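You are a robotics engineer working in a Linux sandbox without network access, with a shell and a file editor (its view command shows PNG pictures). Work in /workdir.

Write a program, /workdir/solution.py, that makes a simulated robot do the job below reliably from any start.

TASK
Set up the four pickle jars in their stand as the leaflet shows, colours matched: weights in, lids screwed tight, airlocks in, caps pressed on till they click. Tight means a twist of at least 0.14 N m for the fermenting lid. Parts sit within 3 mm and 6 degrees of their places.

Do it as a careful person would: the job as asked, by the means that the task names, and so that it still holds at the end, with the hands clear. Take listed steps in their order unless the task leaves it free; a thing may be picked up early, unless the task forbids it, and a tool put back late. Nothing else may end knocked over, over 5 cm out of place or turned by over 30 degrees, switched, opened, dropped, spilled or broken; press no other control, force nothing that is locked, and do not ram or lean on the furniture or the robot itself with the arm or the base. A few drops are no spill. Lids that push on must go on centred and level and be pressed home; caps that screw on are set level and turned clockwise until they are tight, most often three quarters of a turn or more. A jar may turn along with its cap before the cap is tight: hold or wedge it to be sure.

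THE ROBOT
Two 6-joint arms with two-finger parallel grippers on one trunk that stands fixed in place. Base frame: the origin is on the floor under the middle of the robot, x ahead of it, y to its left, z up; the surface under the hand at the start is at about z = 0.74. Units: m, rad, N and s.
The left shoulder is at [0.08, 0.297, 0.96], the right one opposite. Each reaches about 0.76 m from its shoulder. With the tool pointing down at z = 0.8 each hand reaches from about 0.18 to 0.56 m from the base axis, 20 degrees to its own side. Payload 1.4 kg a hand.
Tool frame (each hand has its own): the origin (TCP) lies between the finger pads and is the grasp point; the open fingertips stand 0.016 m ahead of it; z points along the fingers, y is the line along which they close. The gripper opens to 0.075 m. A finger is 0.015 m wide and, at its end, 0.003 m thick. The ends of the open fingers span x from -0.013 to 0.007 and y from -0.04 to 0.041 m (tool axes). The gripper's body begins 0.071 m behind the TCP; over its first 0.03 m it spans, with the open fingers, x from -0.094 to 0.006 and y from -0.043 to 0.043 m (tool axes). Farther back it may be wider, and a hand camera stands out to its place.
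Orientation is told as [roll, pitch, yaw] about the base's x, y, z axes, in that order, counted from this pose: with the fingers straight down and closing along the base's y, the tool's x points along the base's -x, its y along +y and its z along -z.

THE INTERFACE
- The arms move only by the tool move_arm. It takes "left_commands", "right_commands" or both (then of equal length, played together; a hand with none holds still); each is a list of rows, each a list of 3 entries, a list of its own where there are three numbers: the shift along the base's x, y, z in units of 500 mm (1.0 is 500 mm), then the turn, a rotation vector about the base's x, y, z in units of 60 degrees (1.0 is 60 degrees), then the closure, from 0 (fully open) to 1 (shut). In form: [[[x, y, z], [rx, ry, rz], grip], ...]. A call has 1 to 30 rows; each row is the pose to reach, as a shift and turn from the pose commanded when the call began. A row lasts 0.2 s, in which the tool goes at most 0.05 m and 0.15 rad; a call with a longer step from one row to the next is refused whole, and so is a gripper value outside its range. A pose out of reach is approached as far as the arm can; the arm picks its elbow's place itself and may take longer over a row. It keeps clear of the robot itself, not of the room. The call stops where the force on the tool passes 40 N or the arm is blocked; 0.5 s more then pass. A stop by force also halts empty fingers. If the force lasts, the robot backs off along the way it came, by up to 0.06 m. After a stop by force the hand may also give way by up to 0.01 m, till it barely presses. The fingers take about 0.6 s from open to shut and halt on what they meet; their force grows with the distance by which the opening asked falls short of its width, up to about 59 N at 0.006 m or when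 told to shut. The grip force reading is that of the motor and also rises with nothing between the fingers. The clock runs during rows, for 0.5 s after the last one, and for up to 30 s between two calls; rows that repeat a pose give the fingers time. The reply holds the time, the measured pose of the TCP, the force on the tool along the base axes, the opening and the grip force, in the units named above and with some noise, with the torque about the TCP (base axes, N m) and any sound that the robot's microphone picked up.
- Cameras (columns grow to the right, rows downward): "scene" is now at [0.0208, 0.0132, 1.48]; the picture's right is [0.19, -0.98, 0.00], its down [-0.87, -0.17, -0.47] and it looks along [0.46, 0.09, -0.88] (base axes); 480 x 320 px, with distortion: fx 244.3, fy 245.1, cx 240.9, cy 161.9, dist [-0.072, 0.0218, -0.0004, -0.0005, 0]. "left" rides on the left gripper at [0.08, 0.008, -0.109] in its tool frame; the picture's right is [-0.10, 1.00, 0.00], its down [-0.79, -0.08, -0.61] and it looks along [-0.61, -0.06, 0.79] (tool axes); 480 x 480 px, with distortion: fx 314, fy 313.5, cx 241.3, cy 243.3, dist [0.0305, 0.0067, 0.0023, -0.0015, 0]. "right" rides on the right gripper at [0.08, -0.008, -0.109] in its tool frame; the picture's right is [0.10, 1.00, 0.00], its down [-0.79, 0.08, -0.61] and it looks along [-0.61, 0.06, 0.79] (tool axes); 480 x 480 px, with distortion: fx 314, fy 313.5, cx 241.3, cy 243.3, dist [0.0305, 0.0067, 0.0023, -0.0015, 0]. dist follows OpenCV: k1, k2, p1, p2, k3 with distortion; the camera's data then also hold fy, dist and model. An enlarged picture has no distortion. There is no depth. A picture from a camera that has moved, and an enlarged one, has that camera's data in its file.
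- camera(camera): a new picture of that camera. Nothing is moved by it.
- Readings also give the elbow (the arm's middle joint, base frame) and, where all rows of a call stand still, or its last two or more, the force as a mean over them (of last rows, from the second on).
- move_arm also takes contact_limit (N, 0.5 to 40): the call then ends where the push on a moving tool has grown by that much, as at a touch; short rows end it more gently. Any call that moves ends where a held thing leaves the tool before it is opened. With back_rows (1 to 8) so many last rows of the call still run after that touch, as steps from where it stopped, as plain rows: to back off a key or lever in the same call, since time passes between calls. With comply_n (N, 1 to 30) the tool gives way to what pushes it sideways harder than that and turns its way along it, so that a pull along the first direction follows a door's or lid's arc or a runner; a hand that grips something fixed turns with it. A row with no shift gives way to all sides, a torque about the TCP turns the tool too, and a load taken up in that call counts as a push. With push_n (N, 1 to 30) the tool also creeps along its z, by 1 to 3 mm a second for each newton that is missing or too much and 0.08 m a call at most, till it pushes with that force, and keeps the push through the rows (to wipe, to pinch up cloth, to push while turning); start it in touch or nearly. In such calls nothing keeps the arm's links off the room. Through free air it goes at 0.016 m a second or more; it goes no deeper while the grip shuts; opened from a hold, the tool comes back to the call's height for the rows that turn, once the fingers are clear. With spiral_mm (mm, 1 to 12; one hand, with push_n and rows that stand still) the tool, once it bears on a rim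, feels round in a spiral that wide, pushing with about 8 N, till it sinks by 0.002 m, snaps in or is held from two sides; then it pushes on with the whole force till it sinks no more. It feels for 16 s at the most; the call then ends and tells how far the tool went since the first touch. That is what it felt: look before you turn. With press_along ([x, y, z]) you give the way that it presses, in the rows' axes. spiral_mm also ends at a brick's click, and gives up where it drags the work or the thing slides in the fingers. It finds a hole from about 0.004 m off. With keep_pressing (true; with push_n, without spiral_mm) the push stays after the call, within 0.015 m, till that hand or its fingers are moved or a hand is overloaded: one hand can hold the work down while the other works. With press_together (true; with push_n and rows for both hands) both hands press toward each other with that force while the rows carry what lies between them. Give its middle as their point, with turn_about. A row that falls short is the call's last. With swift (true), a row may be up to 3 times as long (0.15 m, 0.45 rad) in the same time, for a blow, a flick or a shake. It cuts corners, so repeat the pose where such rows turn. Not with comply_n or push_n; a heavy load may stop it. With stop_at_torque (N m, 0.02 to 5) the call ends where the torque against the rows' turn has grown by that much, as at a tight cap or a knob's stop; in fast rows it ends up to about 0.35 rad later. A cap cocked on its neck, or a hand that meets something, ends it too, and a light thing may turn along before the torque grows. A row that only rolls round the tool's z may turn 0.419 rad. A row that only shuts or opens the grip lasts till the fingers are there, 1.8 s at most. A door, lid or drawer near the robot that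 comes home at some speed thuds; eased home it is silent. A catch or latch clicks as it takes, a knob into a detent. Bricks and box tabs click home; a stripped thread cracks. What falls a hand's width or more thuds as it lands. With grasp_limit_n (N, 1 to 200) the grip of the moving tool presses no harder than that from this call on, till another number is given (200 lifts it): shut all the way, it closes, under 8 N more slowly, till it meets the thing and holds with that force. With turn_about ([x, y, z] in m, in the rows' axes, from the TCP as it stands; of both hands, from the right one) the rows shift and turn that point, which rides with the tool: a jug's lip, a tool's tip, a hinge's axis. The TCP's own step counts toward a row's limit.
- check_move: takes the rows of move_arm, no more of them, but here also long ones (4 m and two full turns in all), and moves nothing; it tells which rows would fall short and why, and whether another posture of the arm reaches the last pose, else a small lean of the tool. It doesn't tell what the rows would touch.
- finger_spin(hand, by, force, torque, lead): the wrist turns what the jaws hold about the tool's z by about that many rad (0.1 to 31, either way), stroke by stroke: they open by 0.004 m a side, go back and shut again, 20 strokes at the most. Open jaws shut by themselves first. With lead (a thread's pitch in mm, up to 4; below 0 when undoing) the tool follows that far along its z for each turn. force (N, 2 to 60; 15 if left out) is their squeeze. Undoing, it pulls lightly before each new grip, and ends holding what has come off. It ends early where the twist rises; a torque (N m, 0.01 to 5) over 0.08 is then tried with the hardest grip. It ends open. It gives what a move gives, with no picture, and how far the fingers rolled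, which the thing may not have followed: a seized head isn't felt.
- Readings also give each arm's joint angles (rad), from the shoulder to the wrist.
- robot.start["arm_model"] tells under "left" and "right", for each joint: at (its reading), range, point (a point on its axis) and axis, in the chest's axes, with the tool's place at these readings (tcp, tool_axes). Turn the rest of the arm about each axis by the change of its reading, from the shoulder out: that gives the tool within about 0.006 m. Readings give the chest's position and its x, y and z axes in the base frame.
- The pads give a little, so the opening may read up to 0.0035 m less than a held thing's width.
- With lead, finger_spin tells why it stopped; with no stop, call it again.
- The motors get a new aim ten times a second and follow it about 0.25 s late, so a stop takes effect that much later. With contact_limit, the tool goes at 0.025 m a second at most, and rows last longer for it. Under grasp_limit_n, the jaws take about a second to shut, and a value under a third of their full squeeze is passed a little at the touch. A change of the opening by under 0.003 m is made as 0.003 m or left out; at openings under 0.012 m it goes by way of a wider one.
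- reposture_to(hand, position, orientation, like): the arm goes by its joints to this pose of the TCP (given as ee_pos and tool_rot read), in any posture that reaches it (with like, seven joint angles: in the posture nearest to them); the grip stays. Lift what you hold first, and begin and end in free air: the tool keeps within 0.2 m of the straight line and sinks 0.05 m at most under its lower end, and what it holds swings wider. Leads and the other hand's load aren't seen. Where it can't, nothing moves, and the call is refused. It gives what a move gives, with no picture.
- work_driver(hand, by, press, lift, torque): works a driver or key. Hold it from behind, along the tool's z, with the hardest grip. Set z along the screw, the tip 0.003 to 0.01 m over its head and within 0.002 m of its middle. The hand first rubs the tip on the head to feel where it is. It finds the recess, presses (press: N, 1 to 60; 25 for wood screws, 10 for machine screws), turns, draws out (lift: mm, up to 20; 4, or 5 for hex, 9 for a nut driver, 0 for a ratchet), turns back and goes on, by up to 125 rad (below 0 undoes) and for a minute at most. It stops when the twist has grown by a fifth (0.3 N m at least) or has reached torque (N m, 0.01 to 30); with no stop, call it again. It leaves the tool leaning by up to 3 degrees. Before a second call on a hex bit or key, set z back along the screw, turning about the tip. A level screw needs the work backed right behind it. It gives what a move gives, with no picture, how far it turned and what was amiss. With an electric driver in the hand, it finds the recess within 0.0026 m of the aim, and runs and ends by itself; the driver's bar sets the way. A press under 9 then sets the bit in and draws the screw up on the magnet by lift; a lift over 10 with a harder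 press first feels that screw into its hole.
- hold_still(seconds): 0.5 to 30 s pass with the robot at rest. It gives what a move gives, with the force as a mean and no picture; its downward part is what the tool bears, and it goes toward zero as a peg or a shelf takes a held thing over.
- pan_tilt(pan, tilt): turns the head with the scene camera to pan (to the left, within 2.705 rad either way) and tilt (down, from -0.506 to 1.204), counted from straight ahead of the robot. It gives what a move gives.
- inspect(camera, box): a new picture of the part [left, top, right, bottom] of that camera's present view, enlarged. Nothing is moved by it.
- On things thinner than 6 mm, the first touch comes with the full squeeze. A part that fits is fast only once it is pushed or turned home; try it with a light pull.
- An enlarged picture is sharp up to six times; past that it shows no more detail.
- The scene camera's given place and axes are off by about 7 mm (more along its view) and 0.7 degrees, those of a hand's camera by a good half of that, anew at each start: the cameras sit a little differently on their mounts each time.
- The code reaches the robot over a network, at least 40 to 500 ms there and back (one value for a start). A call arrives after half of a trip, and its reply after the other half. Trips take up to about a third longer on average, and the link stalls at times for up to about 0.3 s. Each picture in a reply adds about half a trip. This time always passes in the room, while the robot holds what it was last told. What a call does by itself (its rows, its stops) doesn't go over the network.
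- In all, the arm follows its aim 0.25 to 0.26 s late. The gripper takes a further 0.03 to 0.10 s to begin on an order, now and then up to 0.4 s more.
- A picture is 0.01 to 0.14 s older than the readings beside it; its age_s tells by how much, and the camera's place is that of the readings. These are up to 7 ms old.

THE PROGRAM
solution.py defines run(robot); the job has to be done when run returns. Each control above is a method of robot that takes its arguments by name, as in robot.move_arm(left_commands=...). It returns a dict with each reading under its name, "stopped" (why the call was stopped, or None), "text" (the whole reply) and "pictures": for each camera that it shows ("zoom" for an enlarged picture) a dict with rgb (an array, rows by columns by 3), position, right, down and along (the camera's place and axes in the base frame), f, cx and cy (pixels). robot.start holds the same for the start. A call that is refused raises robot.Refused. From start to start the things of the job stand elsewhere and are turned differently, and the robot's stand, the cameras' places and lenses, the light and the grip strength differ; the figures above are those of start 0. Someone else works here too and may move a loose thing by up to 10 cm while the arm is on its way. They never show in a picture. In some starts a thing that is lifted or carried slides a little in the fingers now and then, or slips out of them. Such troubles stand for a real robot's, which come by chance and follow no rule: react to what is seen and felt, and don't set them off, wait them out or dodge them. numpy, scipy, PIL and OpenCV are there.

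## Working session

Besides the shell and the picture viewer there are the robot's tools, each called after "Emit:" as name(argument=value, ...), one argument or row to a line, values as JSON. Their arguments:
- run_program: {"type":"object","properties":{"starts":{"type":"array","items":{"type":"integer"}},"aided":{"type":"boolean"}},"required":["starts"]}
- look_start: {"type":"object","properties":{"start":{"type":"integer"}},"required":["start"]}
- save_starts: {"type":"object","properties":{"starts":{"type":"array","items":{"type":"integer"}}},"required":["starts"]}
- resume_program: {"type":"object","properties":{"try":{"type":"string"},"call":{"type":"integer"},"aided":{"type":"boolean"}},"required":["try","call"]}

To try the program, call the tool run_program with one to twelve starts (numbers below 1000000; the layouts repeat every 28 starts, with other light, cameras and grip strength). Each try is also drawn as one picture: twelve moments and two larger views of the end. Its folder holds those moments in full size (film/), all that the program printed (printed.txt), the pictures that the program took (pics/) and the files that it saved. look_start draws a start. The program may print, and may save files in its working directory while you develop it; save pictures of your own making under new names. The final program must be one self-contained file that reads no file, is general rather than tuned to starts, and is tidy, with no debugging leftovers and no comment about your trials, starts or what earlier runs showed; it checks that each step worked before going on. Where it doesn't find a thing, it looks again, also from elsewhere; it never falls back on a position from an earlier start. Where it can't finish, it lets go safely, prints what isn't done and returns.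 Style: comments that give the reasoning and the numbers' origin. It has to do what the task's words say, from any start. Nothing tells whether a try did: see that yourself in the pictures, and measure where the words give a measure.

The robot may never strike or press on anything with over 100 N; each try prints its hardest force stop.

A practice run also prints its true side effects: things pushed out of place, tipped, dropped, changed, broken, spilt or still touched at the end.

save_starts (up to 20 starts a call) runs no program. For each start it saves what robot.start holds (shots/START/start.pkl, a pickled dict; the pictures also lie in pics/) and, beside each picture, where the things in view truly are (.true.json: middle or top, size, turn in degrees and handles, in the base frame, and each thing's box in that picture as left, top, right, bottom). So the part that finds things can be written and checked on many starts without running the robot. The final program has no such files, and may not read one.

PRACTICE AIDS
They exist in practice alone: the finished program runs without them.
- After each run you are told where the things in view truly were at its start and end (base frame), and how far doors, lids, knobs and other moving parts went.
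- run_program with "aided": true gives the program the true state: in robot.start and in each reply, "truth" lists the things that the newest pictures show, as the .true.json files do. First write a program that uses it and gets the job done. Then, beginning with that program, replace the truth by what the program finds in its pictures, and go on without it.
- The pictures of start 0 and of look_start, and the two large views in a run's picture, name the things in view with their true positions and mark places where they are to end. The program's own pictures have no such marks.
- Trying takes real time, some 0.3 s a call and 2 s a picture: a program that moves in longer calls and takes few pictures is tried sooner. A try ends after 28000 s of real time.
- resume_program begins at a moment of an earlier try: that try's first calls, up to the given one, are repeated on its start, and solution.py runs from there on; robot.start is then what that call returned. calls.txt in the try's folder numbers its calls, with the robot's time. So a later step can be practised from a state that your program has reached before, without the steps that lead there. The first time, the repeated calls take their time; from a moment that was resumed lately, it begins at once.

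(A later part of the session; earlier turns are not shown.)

```bash
cd /workdir && cat src/h_plan.py src/i_job.py
```

```text
# ------------------------------------------------------------------------------------------------
# Planning: which hand takes a thing and how, by way of which free places, and along which path.
# ------------------------------------------------------------------------------------------------

# height: of the grip on the thing; depth: from the fingertip back to the grip; width: what is
# gripped; opening: of the fingers round it; force: of the grip (N); load: the thing's weight (N);
# tilts: the leans (degrees) at which the fingers' sloping edges and the hand stay off thing and table;
# roll: of the hand about its fingers (degrees).
# A jar is held below its neck, a weight by its knob, an airlock below its rim. At 30 N a part stays
# put in the fingers while it is pushed in, and keeps its shape.
Hold = collections.namedtuple("Hold", "height depth width opening force load tilts roll", defaults=[0])
HOLD = {"jar": Hold(0.070, 0.016, 0.056, 0.075, 45, 2.4, range(10, 71, 10)),
        "weight": Hold(0.0185, 0.007, 0.014, 0.032, 30, 0.3, range(10, 56, 5)),
        "lid": Hold(0.0105, 0.008, 0.060, 0.075, 30, 0.1, range(10, 56, 5)),
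        "airlock": Hold(0.060, 0.012, 0.030, 0.048, 30, 0.1, range(10, 76, 5)),
        "cap": Hold(0.0095, 0.007, 0.036, 0.052, 30, 0.0, range(10, 56, 5))}
TOUCH = Hold(HEIGHT["cap"], 0.0, 0.0, 0.0, 0, 0.0, range(10, 56, 5))  # the shut fingertips on a cap's top
# How these change for what is hard to reach: the fingers' very ends, higher up, and finer steps of lean. Far out, the
# camera hangs low; it clears the stand or the rack if a lid is held by its grommet, or the hand is rolled on a knob.
STRETCH = {"jar": [dict(height=0.072, depth=0.012, tilts=np.arange(65, 72, 1.5))],
           "weight": [dict(height=0.0195, depth=0.004, tilts=np.arange(49, 59, 1.5)),
                      *(dict(height=0.017, depth=0.005, opening=0.028, tilts=range(53, 66, 2), roll=roll)
                        for roll in (-40, -30, 30, 40))],
           "lid": [dict(height=0.012, depth=0.004, tilts=np.arange(42, 57, 2)),
                   dict(height=0.0215, depth=0.005, width=0.0204, opening=0.038, tilts=np.arange(44, 59, 1.5))],
           "airlock": [dict(height=0.068, depth=0.005, tilts=np.arange(70.5, 79, 1.5)),
                       dict(height=0.07, depth=0.0, tilts=np.arange(70.5, 79, 1.5))],
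           "cap": [dict(height=0.0105, depth=0.004, tilts=np.arange(42, 57, 2))]}
HEADINGS = sorted(np.arange(-105, 106, 15) * DEG, key=abs)  # of the lean, from straight away from the shoulder
SIDEWAYS = np.array([0, 10, -10, 20, -20]) * DEG  # about the axis of a thing that lies on its side
NEAR, WIDE = 0.004, 0.015  # m kept from other things: at a grasp, and on the way
STACK_TOP = {"jar": 0.105, "weight": 0.105, "lid": 0.108, "airlock": 0.18, "cap": 0.185}  # in the stand, over the table
LIFT = 0.03  # a thing is first lifted this far, and looked at
REGRASP = 3.0  # the cost of setting a thing down on the way, against that of awkward poses
# The robot itself: the plate, and the arms' feet on it.
TRUNK = [Block((0, 0), 0, PLATE_CORNER[:2], PLATE_CORNER[2]),
         *(Block(yaw_axis(hand), 0, (0, 0), 1.0, 0.07) for hand in SIDE)]


class Room:
    """All that a hand must keep clear of, but for the things that it is working on."""

    def __init__(self, world, without=(), extra=()):
        table = world.table
        corners = table.middle + (lattice(*np.outer(table.half, (-1, 1)), [0]) @ about(2, table.heading).T)[:, :2]
        # Walls stand 0.04 m beyond the table's right edge, and behind its far one.
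        walls = [Block((0.5, np.sort(corners[:, 1])[1] - 1.025), 0, (2, 1), 3.0),
                 Block((np.sort(corners[:, 0])[2] + 1.0, 0), 0, (1, 2), 3.0)]
        self.blocks = [block_of(thing) for thing in world.known() if thing.holder is None and thing not in without]
        self.blocks += [*filter(None, (world.leaflet, world.rack)), *TRUNK, *walls, *extra]
        self.middle, self.half, self.top, self.radius, self.lean, heading = map(np.array, zip(*(
            (block.middle, block.half, block.top, block.radius, block.lean, block.heading) for block in self.blocks)))
        self.cos, self.sin = np.cos(heading), np.sin(heading)

    def distances(self, points):
        """From each point to the nearest block; negative within."""
        x, y = points[:, :1] - self.middle[:, 0], points[:, 1:2] - self.middle[:, 1]
        u = np.abs(x * self.cos + y * self.sin - self.lean * (points[:, 2:] - TABLE_Z)) - self.half[:, 0]
        v = np.abs(y * self.cos - x * self.sin) - self.half[:, 1]
        flat = np.hypot(np.maximum(u, 0), np.maximum(v, 0)) + np.minimum(np.maximum(u, v), 0) - self.radius
        over = points[:, 2:] - self.top
        return (np.hypot(np.maximum(flat, 0), np.maximum(over, 0)) + np.minimum(np.maximum(flat, over), 0)).min(1)

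    def clearance(self, arm, tool, width, load=np.zeros((0, 3)), slack=0.0):
        """How far the hand, and the points of its load, stay from all else; -1 if out of reach."""
        posture = arm.posture_for(tool, slack)
        if posture is None:
            return -1.0
        links = np.vstack([arm.base(posture.points[2:5]), tool([-0.044, 0, -0.12])])
        hand = np.vstack([BULK[arm.hand], fingers(round(width, 3))])
        lowest = tool(np.vstack([BULK[arm.hand], load]))[:, 2].min()
        distances = self.distances(np.vstack([links, tool(np.vstack([hand, load]))]))
        gap = min(distances[:4].min() - LINK_RADIUS, distances[4:].min(), lowest - TABLE_Z)
        if tool.p[0] < 0.32:  # the robot guards its plate by the readings, which differ from the true pose
            read = Posture(arm.hand, posture.q - arm.deflection(posture.q)).tool(hand)
            gap = min(gap, (np.abs(read) - PLATE_CORNER).max(1).min())
        return gap


@functools.lru_cache(None)
def fingers(width):
    return np.vstack([finger_points(width, side) for side in (1, -1)])


class Grasp:
    """A hand's hold on a round thing. The fingers close square to its axis and lean from it by tilt.
    Only a firm hold is good for fitting; the others just bring a thing to a better place."""

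    def __init__(self, arm, kind, tilt, hold, firm=True):
        self.arm, self.kind, self.tilt, self.hold, self.firm = arm, kind, tilt, hold, firm
        self.lowest = TABLE_Z - 0.001  # for the fingertips
        self.point = np.array([0.004, 0, 0.016]) + hold.depth * np.array([-0.3, 0, -0.95])  # up the finger's middle
        R = leaning(0.0, tilt) @ about(2, hold.roll * DEG)
        self.hand = Pose(UP * hold.height - R @ self.point, R)  # the tool in the thing's frame, at heading 0

    def as_held(self):
        """The same hold, as the thing truly sits in the fingers."""
        held, hand = copy.copy(self), self.arm.held.local.inv()
        held.hand = Pose(R=about(2, np.arctan2(*hand.R[:2, 1]))) @ hand
        held.lowest = TABLE_Z - 0.01  # a thing that has slid up must still be set down; the soft joints give that much
        return held

    def tool(self, pose, heading):
        return Pose(pose.p, (pose.R if is_lying(pose) else EYE) @ about(2, heading)) @ self.hand

    def rise(self, pose):
        """How far above the grasp the fingertips pass over the thing, with 12 mm to spare."""
        top = RADIUS[self.kind] if is_lying(pose) else HEIGHT[self.kind] - self.hold.height
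        return top + self.hold.depth + abs(self.hand.R[2, 1]) * self.hold.opening / 2 + 0.012

    def best(self, room, pose):
        """The cost and the tool's pose of the best way to have this hold on a thing at pose."""
        offset = pose.p - yaw_axis(self.arm.hand)
        away = np.pi * (self.tilt < 0) if is_lying(pose) else np.arctan2(offset[1], offset[0])
        best, slack = (np.inf, None), 0.0 if self.firm else 0.03
        # Close to the robot's plate, a hand only fits if it is square to it.
        for turn in SIDEWAYS if is_lying(pose) else HEADINGS + [-away] * int(pose.p[0] < 0.25):
            tool = self.tool(pose, away + turn)
            # Least awkward: the wrist right over the grip (at 10 degrees), and little sway in it.
            cost = ((np.arccos(-tool.z[2]) - 10 * DEG) / (50 * DEG)) ** 2 + (turn / (70 * DEG)) ** 2
            cost += 0 if self.firm else 3 - 200 * min(self.hold.depth, 0.005) + abs(self.hold.roll) / 2
            if cost > best[0] or tool(fingers(self.hold.opening))[:, 2].min() < self.lowest:
                continue
            gap = min(room.clearance(self.arm, tool, self.hold.opening, slack=slack), 0.03)
            above = tool.moved(UP * self.rise(pose))
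            if gap > NEAR and room.clearance(self.arm, above, self.hold.opening, slack=slack) > NEAR:
                # Near a straight elbow, the joints' friction can read as a force that stops the arm.
                elbow = self.arm.posture_for(tool, slack).q[2]
                cost += (0.007 / gap) ** 2 + (0.4 / (elbow - 0.2)) ** 2 + 100 * max(0.56 - elbow, 0)
                best = min(best, (cost, tool), key=lambda each: each[0])
        return best

    def sweep(self, room, pose):
        """The widest run of headings, the anticlockwise end first, through which this hold can turn a thing."""
        offset = pose.p - yaw_axis(self.arm.hand)
        headings = np.arctan2(offset[1], offset[0]) + np.arange(90, -91, -5) * DEG
        free = [room.clearance(self.arm, tool, self.hold.opening, slack=-0.1) > 0.008
                and self.arm.posture_for(tool.moved(UP * (self.rise(pose) + 0.01)), 0.0) is not None
                for tool in (self.tool(pose, heading) for heading in headings)]
        runs = [list(headings[list(run)]) for ok, run in itertools.groupby(range(len(free)), free.__getitem__) if ok]
        return max(runs, key=len, default=[])


def polar(arm, tool):
    """A tool's pose as distance, bearing and height about the arm's yaw axis, and three angles."""
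    offset = tool.p - yaw_axis(arm.hand)
    bearing = np.arctan2(offset[1], offset[0])
    angles = Rotation.from_matrix(about(2, -bearing) @ tool.R @ TOOL_DOWN).as_euler("ZXY")
    return np.r_[norm(offset[:2]), bearing, tool.p[2], angles]


def from_polar(arm, values):
    out, bearing, height, heading, roll, pitch = values
    return Pose(yaw_axis(arm.hand) * [1, 1, 0] + about(2, bearing) @ [out, 0, height],
                about(2, bearing + heading) @ about(0, roll) @ about(1, pitch) @ TOOL_DOWN)


def find_path(room, arm, start, goal, width, load):
    """Tool poses, a row each: up, round the yaw axis (which keeps a load upright) and down. Or None."""
    def steps(a, b, pace):
        return max(norm(np.r_[b[0] - a[0], (b[1] - a[1]) * max(a[0], b[0]), b[2] - a[2]]) / pace,
                   norm(b[3:] - a[3:] + [b[1] - a[1], 0, 0]) / (3 * pace))

    def clear(a, b, least):
        count = int(steps(a, b, 0.012)) + 2
        return all(room.clearance(arm, from_polar(arm, a + part * (b - a)), width, load, 0.055) > least
                   for part in np.linspace(0, 1, count)[:0:-1])

    def exits(tool, height):
        """Where the tool can rise to. Far out it has to draw in or to lean more; close by, to move out."""
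        end, least = polar(arm, tool), min(WIDE, max(room.clearance(arm, tool, width, load, 0.055), 0.0) - 0.003)
        overs = [end + [np.clip(0.25 - end[0], -pull, pull), 0, max(height - end[2], 0), 0, 0, -lean * DEG]
                 for lean in (0, 10, 20) for pull in (0, 0.015, 0.04, 0.1, 0.2)]
        overs.sort(key=lambda over: arm.is_stretched(from_polar(arm, over)))
        return list(itertools.islice((over for over in overs if clear(end, over, least)), 3))

    for height in min(start.p[2], goal.p[2]) + np.arange(0.01, 0.33, 0.03):
        for over in itertools.product(exits(start, height), exits(goal, height)):
            if clear(*over, WIDE - 0.0031):
                corners = [polar(arm, start), *over, polar(arm, goal)]
                return [from_polar(arm, a + part * (b - a)) for a, b in zip(corners, corners[1:])
                        if steps(a, b, 1) > 1e-4 for part in eased(steps(a, b, 0.03))]
    return None


# One carry: the tool's pose at each end, where the thing is to be then, and whether that is its place.
Leg = collections.namedtuple("Leg", "cost grasp pick put pose final")


class Planner:
    def __init__(self, world):
        self.world = world
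        self.tried = []  # things and grasps since the last step that went well
        self.vetted = {}  # where each thing lay when it was found to stay within reach

    def distrust(self, thing, grasp):
        """How often much the same grasp has just gone wrong on this thing."""
        return sum(other is thing and used.arm is grasp.arm and abs(used.tilt - grasp.tilt) < 8 * DEG
                   for other, used in self.tried)

    def tries(self, thing):
        return sum(other is thing for other, _ in self.tried)

    def grasps(self, kind, hold=None, firm=True):
        hold = hold or HOLD[kind]
        return [Grasp(arm, kind, tilt * DEG, hold, firm) for arm in self.world.arms.values() for tilt in hold.tilts]

    def all_grasps(self, thing):
        """The usual holds on a thing, those at full stretch, and any others that its state calls for."""
        kind, usual = thing.kind, HOLD[thing.kind]
        grasps = self.grasps(kind)
        for changes in STRETCH[kind] + [dict(tilts=(0, -10, -20))]:  # the last is for things close to the robot
            grasps += self.grasps(kind, usual._replace(**changes), firm=False)
        if is_lying(thing.pose):  # it is gripped from above, so the lean from its axis is near a right angle
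            tilts = tuple(side * tilt for side in (1, -1) for tilt in range(30, 151, 15))
            for height in (usual.height, 0.55 * HEIGHT[kind]):
                grasps += self.grasps(kind, usual._replace(height=height, depth=0.007, tilts=tilts), firm=False)
        if thing.holder:
            thing.holder.grasp = thing.holder.grasp.as_held()
            grasps.append(thing.holder.grasp)
        return grasps

    def choices(self, grasps, room, pose):
        found = {grasp: grasp.best(room, pose) for grasp in grasps}
        return {grasp: each for grasp, each in found.items() if each[1] is not None}

    def starts(self, thing, grasps):
        """The ways to take a thing, or the one in which it is held."""
        if thing.holder:
            return {thing.holder.grasp: (0.0, thing.holder.tool)}
        found = self.choices(grasps, Room(self.world, [thing]), thing.pose)
        return {grasp: (cost + 0.5 * self.distrust(thing, grasp), tool) for grasp, (cost, tool) in found.items()}

    def cheapest(self, thing, legs):
        """The cheapest of these legs for which there is a way, or None."""
        room = Room(self.world, [thing])
        for leg in sorted(legs, key=lambda leg: leg.cost)[:8]:
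            load = (leg.pick.inv() @ thing.pose)(envelope(thing.kind))
            start = leg.pick if thing.holder else leg.pick.moved(UP * LIFT)
            if find_path(room, leg.grasp.arm, start, leg.put.moved(UP * 0.045), leg.grasp.hold.width, load) is not None:
< truncated lines 243-625 >
... = lying(thing.middle, np.arctan2(*pose.z[1::-1]), thing.kind)
        else:
            pose = Pose(np.r_[pose.p[:2], TABLE_Z])
        thing.leave(pose, sliding(thing.kind, pose, 0.002))

    def assume_seated(self, thing):
        seat = SEAT[thing.kind]
        unsure = seat.loose * (thing.kind in ("lid", "cap"))  # pictures have to tell how far down these are
        pose = self.seat_pose(thing.kind, thing.seat).moved(UP * unsure / 2)
        doubt = spread(seat.play, 0.0004 + unsure / 2, (0.3 + 300 * unsure) * DEG)
        thing.put(pose, doubt, self.world.seated(seat.on, thing.seat))

    def withdraw(self, thing, grasp):
        """Lift the hand off a thing, and see that it has stayed."""
        grasp.arm.shift(UP * (grasp.rise(thing.pose) + 0.01))
        if thing.seat and thing.kind in ("jar", "weight"):
            if self.look(grasp.arm, [thing], 6).get(thing) is False:
                raise Mishap(f"the {thing} has not stayed in its place")
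        else:
            self.confirm(grasp.arm, thing, 6)
        trace("REP seated", thing, thing.seat and (self.standoff(thing, thing.seat) * 1e3).round(1), round(np.arccos(min(1.0, thing.local.z[2])) / DEG, 1))

    def tool_for(self, thing, pose, like):
        """The tool's pose, turned as little as can be from like, that gives the held thing this pose."""
        R = rot(swing(like.R @ thing.local.z, pose.z)) @ like.R
        return Pose(pose.p - R @ thing.local.p, R)

    def set_down(self, thing, leg):
        arm = thing.holder
        self.travel(arm, self.tool_for(thing, leg.pose, leg.put).moved(UP * 0.03))
        self.check_hold(arm, zoom=3)
        arm.glide(self.tool_for(thing, leg.pose, leg.put), 0.006, free=False)
        arm.press(2.0)

    # Fitting.

    def sight(self, thing, colour, zoom):
        """Measure the held thing against what it goes into."""
        below, stand = self.world.seated(SEAT[thing.kind].on, colour), self.world.stand
        verdicts = self.check_hold(thing.holder, dict.fromkeys([stand, below]), zoom)
        if verdicts.get(thing) is False or abs(thing.holder.width - HOLD[thing.kind].width) > 0.005:
            raise Mishap(f"the {thing} is badly held")
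        if not verdicts.get(below) and not verdicts.get(stand):
            raise Mishap(f"the {below} is not where it was")

    def insert(self, thing, colour, leg):
        """Lower the held thing into its seat. If it stays on the rim, lift it, measure anew and try again."""
        arm, seat, lean = thing.holder, SEAT[thing.kind], leg.put.z * [1, 1, 0]

        def over(gap, aside=0.0):
            tool = self.tool_for(thing, self.seat_pose(thing.kind, colour), leg.put)
            if arm.posture_for(tool, 0.08) is None:
                raise Mishap(f"the {thing} sits too far askew in the fingers")
            return tool.moved(UP * gap + aside)

        self.travel(arm, over(seat.depth + 0.03))
        self.sight(thing, colour, 4)
        for along, across in ASIDE:
            # Leaning fingers come down about a millimetre beyond their aim, as the wrist lags.
            aside = along * unit(lean) + across * leg.put.R[:, 1] - 0.001 * lean
            arm.glide(over(seat.depth + 0.008))
            self.sight(thing, colour, 6)
            arm.settle(thing.local, over(seat.depth + 0.003, aside) @ thing.local, 0.0005)
            check([thing])
            arm.glide(over(seat.loose, aside), 0.004, free=False)
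            trace("REP down", thing, round(leg.grasp.tilt / DEG), (self.standoff(thing, colour) * 1e3).round(1))
            height = self.standoff(thing, colour)[2]
            if thing.kind != "weight" and height < seat.depth - 0.001:
                arm.sink(4.0, height)
            trace("REP sunk", thing, (self.standoff(thing, colour) * 1e3).round(1))
            if thing.kind in ("airlock", "cap") and not arm.heard_click():  # these may slide in the fingers instead
                arm.press(0.0)
                thing.loosen(thing.freedom())
                self.sight(thing, colour, 6)
                trace("REP seen", thing, (self.standoff(thing, colour) * 1e3).round(1), round(np.arccos(thing.pose.z[2]) / DEG, 1))
            if self.standoff(thing, colour)[2] < seat.within or arm.heard_click():
                thing.seat = colour
                return
            arm.press(0.0)
            thing.loosen(thing.freedom())
        raise Mishap(f"the {thing} does not go in")

    def centre(self, weight, grasp):
        """The jar leaves a weight over 2 mm of play, so it is let go in the very middle; anew if it then lies off."""
        arm, seat = grasp.arm, self.seat_pose("weight", weight.seat)
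        for last in (False, False, True):
            arm.settle(weight.local, Pose(seat(UP * SEAT["weight"].loose), weight.pose.R), 0.0005, 0.0015)
            trace("REP centred", (self.standoff(weight, weight.seat) * 1e3).round(1))
            tool = arm.tool.moved(-UP * self.standoff(weight, weight.seat)[2])
            self.release(arm)
            self.withdraw(weight, grasp)
            if last or norm(self.standoff(weight, weight.seat)[:2]) < 0.002:
                break
            arm.glide(tool, 0.006)
            self.take(weight, grasp)

    def twist(self, arm, axis, angle, push, stray):
        """Turn the tool clockwise about an upright axis, while its push down goes to so many newtons."""
        level, middle = arm.tool, arm.tool(arm.point)
        if arm.held:
            middle = arm.held.pose.p
            level = level.turned_about(middle, swing(arm.held.pose.z, UP))
        level = level.moved((axis - middle) * [1, 1, 0])
        pushes = arm.pushes(push, stray, int(np.ceil(abs(angle) / (4.5 * DEG))))
        turns = np.linspace(0, -angle, len(pushes) + 1)[1:]
        arm.follow([level.turned_about(axis, UP * turn) for turn in turns], push=pushes, free=False)

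    def click(self, cap):
        """Press a cap home with the shut fingertips. A still arm that pushes so hard would count as blocked,
        so the hand turns to and fro a little."""
        grasp, tool = self.planner.pressing(cap)
        arm = grasp.arm
        trace("PLAN click", grasp)
        self.planner.tried.append((cap, grasp))
        arm.sounds = ""
        self.approach(cap, grasp, tool.moved(UP * 0.006))
        arm.point = grasp.point
        arm.shift(-UP * 0.006, free=False)
        arm.sink(5.0, 0.006)
        for i, push in enumerate((10.0, 14.0, 18.0, 22.0, 26.0, 29.0)):
            try:
                self.twist(arm, cap.pose.p, (-1) ** i * 12 * DEG, push, STILL_STRAY)
            finally:
                cap.fast = arm.heard_click()
            trace("REP click", push, ((arm.tool(grasp.point) - cap.pose(UP * HEIGHT["cap"])) * 1e3).round(1), arm.force, arm.sounds)
            if cap.fast:
                break
        arm.press(0.0)
        self.assume_seated(cap)
        self.withdraw(cap, grasp)
        # A cap that stays silent under the full push twice, and is seen to be down, was home already.
        cap.fast |= self.planner.tries(cap) > 1 and self.standoff(cap, cap.seat)[2] < 0.001
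        if not cap.fast:
            raise Mishap("the cap has not clicked")

    def strokes(self, lid, grasp, headings):
        """Each time it is asked, leaves the lid gripped at the first of these headings."""
        arm = grasp.arm
        self.approach(lid, grasp, grasp.tool(Pose(lid.pose.p), headings[0]))
        while True:
            self.take(lid, grasp)
            arm.press(6.0)
            yield
            arm.follow([grasp.tool(Pose(lid.pose.p), heading) for heading in headings[::-1]])
            self.confirm(arm, lid)
            arm.settle(Pose(), grasp.tool(Pose(lid.pose.p), headings[0]), 0.002)

    def screw(self, lid):
        """Turn the lid, stroke by stroke. The jar would turn along, so at the end it is wedged into its pocket
        by a push on the lid: each newton down holds about 0.011 N m, and a slant presses it to the wall too."""
        jar, (grasp, headings) = self.world.seated("jar", lid.seat), self.planner.turning(lid)
        arm, start, torques = grasp.arm, lid.turned, [0.0]
        trace("PLAN screw", grasp, len(headings))
        self.planner.tried.append((lid, grasp))
        for _ in self.strokes(lid, grasp, headings):
            left = headings[0] - headings[-1]
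            while left > 12 * DEG and not lid.fast:
                snug = sum(torque > FREE_TORQUE for torque in torques)
                angle, push, stray = min(left, (20 if snug else 45) * DEG), 10.0, STILL_STRAY
                if snug or lid.turned > 4 * np.pi:
                    arm.slant = 0.25 * (lid.turned > np.pi)  # so little tips no jar; the lid must be in its thread
                    push, stray = min(28.0, 19.0 + 1.5 * snug, arm.most_push(TURNING_STRAY)), TURNING_STRAY
                self.twist(arm, jar.pose.p, angle, push, stray)
                left, lid.turned = left - angle, lid.turned + angle
                torques.append(arm.torque[2])
                trace("REP turn", round(lid.turned / DEG), round(arm.push, 1), arm.torque[2], (self.standoff(lid, lid.seat) * 1e3).round(1))
                lid.fast = min(torques[-2:]) > TIGHT_TORQUE
            self.release(arm)
            if lid.fast:
                break
            if lid.turned > start + 6 * np.pi:
                raise Mishap(f"the {lid} does not get tight")
        self.assume_seated(jar)
        self.withdraw(lid, grasp)
        # The thread is about 1.3 turns long. A lid that jams much sooner, and stands high, is cocked.
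        if lid.turned < 300 * DEG and self.standoff(lid, lid.seat)[2] > 0.002:
            self.unscrew(lid, grasp, headings[::-1])
            raise Mishap(f"the {lid} was cocked")

    def unscrew(self, lid, grasp, headings):
        """Turn a lid back to a quarter turn before its start, where it drops level again."""
        axis, stroke = self.world.seated("jar", lid.seat).pose.p, headings[-1] - headings[0]
        for _ in self.strokes(lid, grasp, headings):
            self.twist(grasp.arm, axis, -stroke, 20.0 if lid.fast else 4.0, TURNING_STRAY)
            self.release(grasp.arm)
            lid.fast, lid.turned = False, lid.turned - stroke
            if lid.turned < -np.pi / 2:
                break

    # The course of the job.

    def step(self, kind):
        """One carry, or the finishing of a thing that is loosely in its place."""
        if self.world.stand.local is None:
            raise NoWay("the stand is not found")
        for colour in self.open_places(kind):
            self.doubted = self.world.seated(kind, colour)
            if self.doubted:
                return self.screw(self.doubted) if kind == "lid" else self.click(self.doubted)
        move = next((move for move in self.moves(kind) if move[2]), None)
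        if move is None:
            raise NoWay(f"no {kind} is found that can be brought to its place")
        self.carry(*move)

    def carry(self, thing, colour, leg):
        trace("PLAN", thing, thing.pose.p, colour, leg.grasp, leg.grasp.firm, round(leg.cost, 2), leg.final)
        arm, self.doubted = leg.grasp.arm, thing
        self.planner.tried.append((thing, leg.grasp))
        if not arm.held:
            self.approach(thing, leg.grasp, leg.pick)
            self.take(thing, leg.grasp)
            arm.shift(UP * LIFT)
            self.check_hold(arm)
        if leg.final:
            arm.sounds, thing.turned, thing.bound = "", 0.0, colour
            self.insert(thing, colour, leg)
            if thing.kind == "weight":
                return self.centre(thing, leg.grasp)
            if thing.kind == "airlock":
                arm.sink(9.0, self.standoff(thing, colour)[2] + 0.001)
            thing.fast = thing.kind == "cap" and arm.heard_click()
        else:
            self.set_down(thing, leg)
            thing.set_aside = True
        self.release(arm)
        self.withdraw(thing, leg.grasp)

    def recover(self):
        """Get the hands clear, and see how things stand."""
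        self.get_clear()
        if self.mapped:
            self.survey()
        else:
            self.begin()
        self.sure = True

    def get_clear(self):
        """After a mishap: let go of what is seated, and lift the hands."""
        for arm in self.world.arms.values():
            thing = arm.held
            if thing:
                arm.rest(1.5)  # time for the fingers to shut, if they are empty
            if thing and arm.width < EMPTY:
                arm.held, arm.load = None, 0.0
                thing.forget()
            elif thing and thing.seat:
                self.release(arm)
            if not arm.held and arm.closure == 1 and arm.width > EMPTY:
                arm.open_to(arm.width + 0.012)  # only a little, since the fingers may be within a jar
            top = max([CRUISE] + [block_of(other).top + 0.03 for other in self.world.known()
                                  if other.holder is None and block_of(other).outside(arm.tool.p) < 0.02])
            if arm.tool.p[2] < top:
                arm.glide(arm.attainable(arm.tool.moved(UP * (top - arm.tool.p[2])), STRETCHED), free=arm.aim_known)
            arm.find_aim()

    def stage(self, kind):
        """One step of the leaflet. After a mishap the job goes on from what it then sees."""
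        mishaps = 0
        for _ in range(40):
            if not self.open_places(kind) or mishaps > PATIENCE:
                break
            try:
                if not self.sure:
                    self.recover()
                else:
                    self.step(kind)
                    self.planner.tried.clear()
                    self.wary, self.doubted = True, None
            except self.troubles as trouble:
                trace("MISHAP", trouble)
                print(f"{trouble}; looking again")
                mishaps, self.sure = mishaps + (3 if isinstance(trouble, NoWay) else 1), False
            snapshot(self)

    def finish(self):
        """Put down whatever is still in a hand, draw the arms back, and look the result over."""
        for _ in range(3):
            try:
                self.get_clear()
                for thing in [arm.held for arm in self.world.arms.values() if arm.held]:
                    leg = self.planner.aside(thing)
                    if leg:
                        self.carry(thing, None, leg)
                return self.recover()
            except self.troubles as trouble:
                print(trouble)

    def undone(self):
        return [f"{colour} {kind}" for kind in SEAT for colour in COLOURS if not self.done(kind, colour)]


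def run(robot):
    job = Job(robot)
    for _ in range(2):  # a second pass takes up what the last look found wanting
        for kind in SEAT:
            job.stage(kind)
        job.finish()
        if not job.undone():
            print("All four jars are set up.")
            return
    print("Not done:", ", ".join(job.undone()))
```

```bash
cd /workdir && grep -n "width" fk.py; sed -n 243,339p src/h_plan.py; sed -n 1,292p src/i_job.py | grep -v "^ *trace(" | head -150
```

```text
21:            s.r[h+'_width']=s.w if rows[-1][2]==1 else 0.075*(1-rows[-1][2]); s.r[h+'_ft_torque']=[0,0,0.3*(s.job.doubted is not None and s.job.doubted.turned>5.5)]
48:    def take(thing,g): R.w=HOLD[thing.kind].width; return _take(thing,g)
                return leg
        return None

    def later_room(self, thing):
        """The room when this thing's turn comes: the earlier kinds are off the table and in the stand, which may
        have slid by 8 mm till then."""
        kinds, world = list(STACK_TOP), self.world
        gone = [other for kind in kinds[:kinds.index(thing.kind) + 1] for other in world.known(kind)]
        stacks = [Block(world.stand.pose([x, 0, 0]), 0, (0, 0), TABLE_Z + top, RADIUS[kind] + 0.008)
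                  for x in POCKET_X.values() for kind, top in list(STACK_TOP.items())[:kinds.index(thing.kind) + 1]]
        return Room(world, gone, stacks)

    def hemmed_in(self, kind):
        """Things of later kinds that could not be taken any more from behind the filled stand."""
        kinds = list(STACK_TOP)
        for thing in (thing for later in kinds[kinds.index(kind) + 1:] for thing in self.world.known(later)):
            if thing.seat is None and norm(self.vetted.get(thing, 0) - thing.pose.p) > 0.01:
                if self.choices(self.all_grasps(thing), self.later_room(thing), thing.pose):
                    self.vetted[thing] = thing.pose.p
                else:
                    yield thing

    def in_the_way(self, thing):
        """Neighbours, still where they were found, without which a thing could be taken."""
        grasps = self.all_grasps(thing)
        return [other for other in self.world.parts() if other is not thing and not other.seat and not other.set_aside
                and norm(other.middle - thing.middle) < 0.25
                and self.choices(grasps, Room(self.world, [thing, other]), thing.pose)]

    def turning(self, lid):
        """A grasp that can turn a seated lid by long strokes, and their headings. Upright, it can push harder."""
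        room = Room(self.world, self.world.stack(lid.seat))
        sweeps = {grasp: grasp.sweep(room, Pose(lid.pose.p)) for grasp in self.grasps("lid")}
        merits = {grasp: min(len(sweep), 26) - grasp.tilt / (2 * DEG) - 10 * self.distrust(lid, grasp)
                  for grasp, sweep in sweeps.items() if len(sweep) >= 6}
        if not merits:
            raise NoWay(f"no hand has room to turn the {lid}")
        grasp = max(merits, key=merits.get)
        return grasp, sweeps[grasp]

    def pressing(self, cap):
        """A way to set the shut fingertips on a seated cap, and the tool's pose."""
        found = self.choices(self.grasps("cap", TOUCH), Room(self.world, self.world.stack(cap.seat)), cap.pose)
        if not found:
            raise NoWay("no hand has room to press the cap")
        grasp = min(found, key=lambda grasp: found[grasp][0] + 0.5 * self.distrust(cap, grasp))
        return grasp, found[grasp][1]

    def aside(self, thing):
        """A carry to a free place from which the thing can be taken in its turn."""
        grasps, room, later = self.all_grasps(thing), Room(self.world, [thing]), self.later_room(thing)
        starts, legs = self.starts(thing, grasps), []
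        for pose in self.free_places(thing, room) if starts else []:
            rest = min((cost for cost, _ in self.choices(grasps, later, pose).values()), default=None)
            if rest is not None and (thing.holder or norm(pose.p - thing.pose.p) > 0.06):
                legs += [Leg(starts[grasp][0] + cost + rest, grasp, starts[grasp][1], tool, pose, False)
                         for grasp, (cost, tool) in self.choices(starts, room, pose).items()]
        return self.cheapest(thing, legs)

    def free_places(self, thing, room):
        """Poses on bare table, well apart, the roomiest and handiest first."""
        points = lattice(np.arange(0.26, 0.66, 0.015), np.arange(-0.45, 0.46, 0.015), [TABLE_Z])
        size = HEIGHT[thing.kind] / 2 if is_lying(thing.pose) else RADIUS[thing.kind]
        gaps = np.minimum(room.distances(points), -self.world.table.outside(points)) - size
        merit = np.minimum(gaps, 0.06) - 0.1 * np.linalg.norm(points[:, :2] - (0.36, 0), axis=1)
        places = []
        for point in points[[i for i in np.argsort(-merit) if gaps[i] > 0.018]]:
            if len(places) < 14 and all(norm(point - other) > 0.055 for other in places):
                places.append(point)
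        poses = [Pose(point) for point in places]
        if is_lying(thing.pose):
            poses += [lying(point, heading * DEG, thing.kind) for point in places[:6] for heading in range(0, 360, 45)]
        return poses

    def direct(self, starts, ends, goal):
        return [Leg(starts[grasp][0] + cost, grasp, starts[grasp][1], tool, goal, True)
                for grasp, (cost, tool) in ends.items() if grasp in starts]

    def indirect(self, thing, grasps, starts, ends):
        """First legs of the ways that set the thing down once or twice."""
        room = Room(self.world, [thing])
        places = [(pose, self.choices(grasps, room, pose)) for pose in self.free_places(thing, room)]
        onward = {grasp: cost for grasp, (cost, _) in ends.items()}  # with this grasp, what is left to pay
        legs = []
        for _ in range(2):
            later = dict(onward)
            for pose, holds in places:
                rests = [cost + onward.get(grasp, np.inf) for grasp, (cost, _) in holds.items()]
                rest = REGRASP + min(rests, default=np.inf)
                for grasp, (cost, tool) in holds.items():
                    later[grasp] = min(later.get(grasp, np.inf), cost + rest)
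                    if grasp in starts and rest < np.inf:
                        legs.append(Leg(starts[grasp][0] + cost + rest, grasp, starts[grasp][1], tool, pose, False))
            if legs:
                break
            onward = later
        return legs


# ------------------------------------------------------------------------------------------------
# The job.
# ------------------------------------------------------------------------------------------------

# In the leaflet's order. on: what a thing sits on; height: of its foot over that one's; depth: how far below
# the rim that is; loose: how much higher it is let go, or stands until it is home; within: below that it
# counts as in; play: sideways, as a sigma. The heights are measured on parts that are home.
Seat = collections.namedtuple("Seat", "on height depth loose within play")
SEAT = {"jar": Seat("stand", 0.0105, 0.0155, 0.0, 0.006, 0.0006),
        "weight": Seat("jar", 0.069, 0.026, 0.002, 0.012, 0.0012),
        "lid": Seat("jar", 0.081, 0.014, 0.005, 0.008, 0.0005),
        "airlock": Seat("lid", 0.015, 0.011, 0.003, 0.005, 0.0005),
        "cap": Seat("airlock", 0.0635, 0.0105, 0.002, 0.004, 0.0005)}
# Where a seat is tried, one after the other: along the fingers' lean, and across it, where pictures tell more.
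ASIDE = 0.001 * np.array([[0, 0], [0, 0], [-1.8, 0], [1.8, 0], [-3.6, 0], [3.6, 0], [0, 1.5], [0, -1.5]])
# The lid needs 0.14 N m. The wrist's friction adds up to 0.09 to the reading, so both bounds lie that much higher.
FREE_TORQUE, TIGHT_TORQUE = 0.11, 0.24
EMPTY = 0.004  # the opening of fingers that have shut on nothing
PATIENCE = 12  # mishaps that one step of the leaflet may have
CRUISE = TABLE_Z + HEIGHT["jar"] + 0.03  # an empty hand passes over whatever may have been moved into its way

# Views of the table: distance, inward bearing and height of the tool, its turn and its lean (degrees).
TOUR = ((0.30, 40, 0.97, 0, 3), (0.38, 45, 0.95, -30, 15), (0.33, 5, 0.96, 30, 0), (0.25, -10, 0.94, 0, -3),
        (0.36, -30, 0.95, 10, 5), (0.44, 10, 0.94, 0, 25))


def parked(arm):
    """High, and drawn back to its own side, an arm hides nothing from the head."""
    return from_polar(arm, [0.26, (-25 if arm.hand == "right" else 40) * DEG, 1.16, 0, 0, -45 * DEG])


class Job:
    def __init__(self, robot):
        self.robot, self.world = robot, World(robot, Arm)
        self.planner = Planner(self.world)
        self.doubted = None  # the thing that is being worked on
        self.mapped = self.sure = False  # whether the room has been seen at all, and since the last mishap
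        self.wary = True  # whether a neighbour that seems to be gone is a reason to look round

    @property
    def troubles(self):
        return Mishap, self.robot.Refused, np.linalg.LinAlgError, cv2.error

    # Looking round.

    def travel(self, arm, goal):
        held = arm.held
        load = held.local(envelope(held.kind)) if held else np.zeros((0, 3))
        width = max(arm.width, (1 - arm.closure) * FULL_WIDTH)
        path = find_path(Room(self.world), arm, arm.tool, goal, width, load)
        if path is None:
            raise NoWay(f"the {arm.hand} arm finds no free way")
        if path:
            arm.follow(path)

    def park(self, arms):
        for arm in arms:
            if norm(arm.tool.p - parked(arm).p) > 0.05:
                self.travel(arm, parked(arm))

    def begin(self):
        """The first look. The head then stays as it is: its pictures are enlarged instead."""
        world = self.world
        self.park(world.arms.values())
        if world.head is None:
            world.read(self.robot.pan_tilt(pan=0.0, tilt=0.95))
            world.head = Head(world.belief, self.robot.camera(camera="scene")["pictures"]["scene"])
        picture = world.panorama()
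        world.map_room(picture)
        world.find_stand(picture)
        world.observe(picture, world.head)
        world.search([picture])
        world.find_rack(picture)
        world.observe(picture, world.head)
        self.tour(picture)
        self.mapped = True

    def tour(self, panorama, doubts=()):
        """Views from many postures show what the head can't see, and how each arm differs from its readings."""
        world, pictures = self.world, [panorama]
        for arm in world.arms.values():
            side, first = SIDE[arm.hand], len(pictures)
            for out, bearing, height, turn, tilt in TOUR:
                view = from_polar(arm, [out, side * bearing * DEG, height, side * turn * DEG, 0, -tilt * DEG])
                try:
                    self.travel(arm, view)
                except NoWay:
                    continue
                pictures.append(world.through_hand(arm))
                if len(pictures) <= first + 3:
                    world.align(pictures[-1], arm)
                world.observe(pictures[-1], arm, most=12)
            self.park([arm])
        for picture in pictures:
            if world.stand.local is None:
                world.find_stand(picture)
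        world.review(pictures)
        world.search_again(pictures, doubts)

    def survey(self):
        """With both arms out of the way, check all that is known and look for what is not."""
        world = self.world
        self.park(world.arms.values())
        picture = world.panorama()
        world.find_stand(picture)
        self.find_fallen()
        verdicts, lost = world.observe(picture, world.head), []
        for thing in sorted(world.parts(), key=lambda thing: list(SEAT).index(thing.kind)):
            verdict = verdicts.get(thing)
            unproven = thing is self.doubted and not verdict
            if not thing.holder and (verdict is False or thing.parent in lost or unproven):
                lost.append(thing)
        for thing in lost:
            if not thing.seat:
                thing.forget()
        world.search_again([picture], lost)
        world.observe(picture, world.head)
        doubts = [thing for thing in lost if thing.seat and thing.misses > 1]
        elusive = self.planner.tries(self.doubted) % 3 == 2  # one view alone can't tell how far away a thing is
        wanting = doubts or elusive or len(world.known()) < len(world.things)
        if wanting and not any(arm.held for arm in world.arms.values()):
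            self.tour(picture, doubts)
        self.wary, self.doubted = bool(lost), None

    def find_fallen(self):
        """A thing that slipped from the fingers may have fallen into its place. That is checked before the
        table is, since the head would take it for one that stands behind the stand."""
        world = self.world
        for thing in world.things:
            if (thing.local is None and thing.bound and thing.bound in self.open_places(thing.kind)
                    and not world.seated(thing.kind, thing.bound)):
                thing.seat = thing.bound
                self.assume_seated(thing)
                picture = world.through_head(thing.middle, 6)
                vote = world.vote([picture], thing.kind, thing.colour, thing.pose, world.scene(thing))
                if vote < (0.52 if thing.kind == "weight" else 0.35):  # pale pickles alone pass for a weight up to 0.4
                    thing.forget()

    def look(self, arm, things, zoom=None):
        """Measure these things, and others near, with the hand's camera and the head's. Verdicts by thing."""
        world = self.world
        verdicts = world.observe(world.through_hand(arm), arm, things, most=7)
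        if zoom:
            picture = world.through_head(things[-1].middle, zoom)
            for thing, verdict in world.observe(picture, world.head, things, most=6).items():
                if verdict or verdicts.get(thing) is None:
                    verdicts[thing] = verdict
        for thing, verdict in verdicts.items():
```

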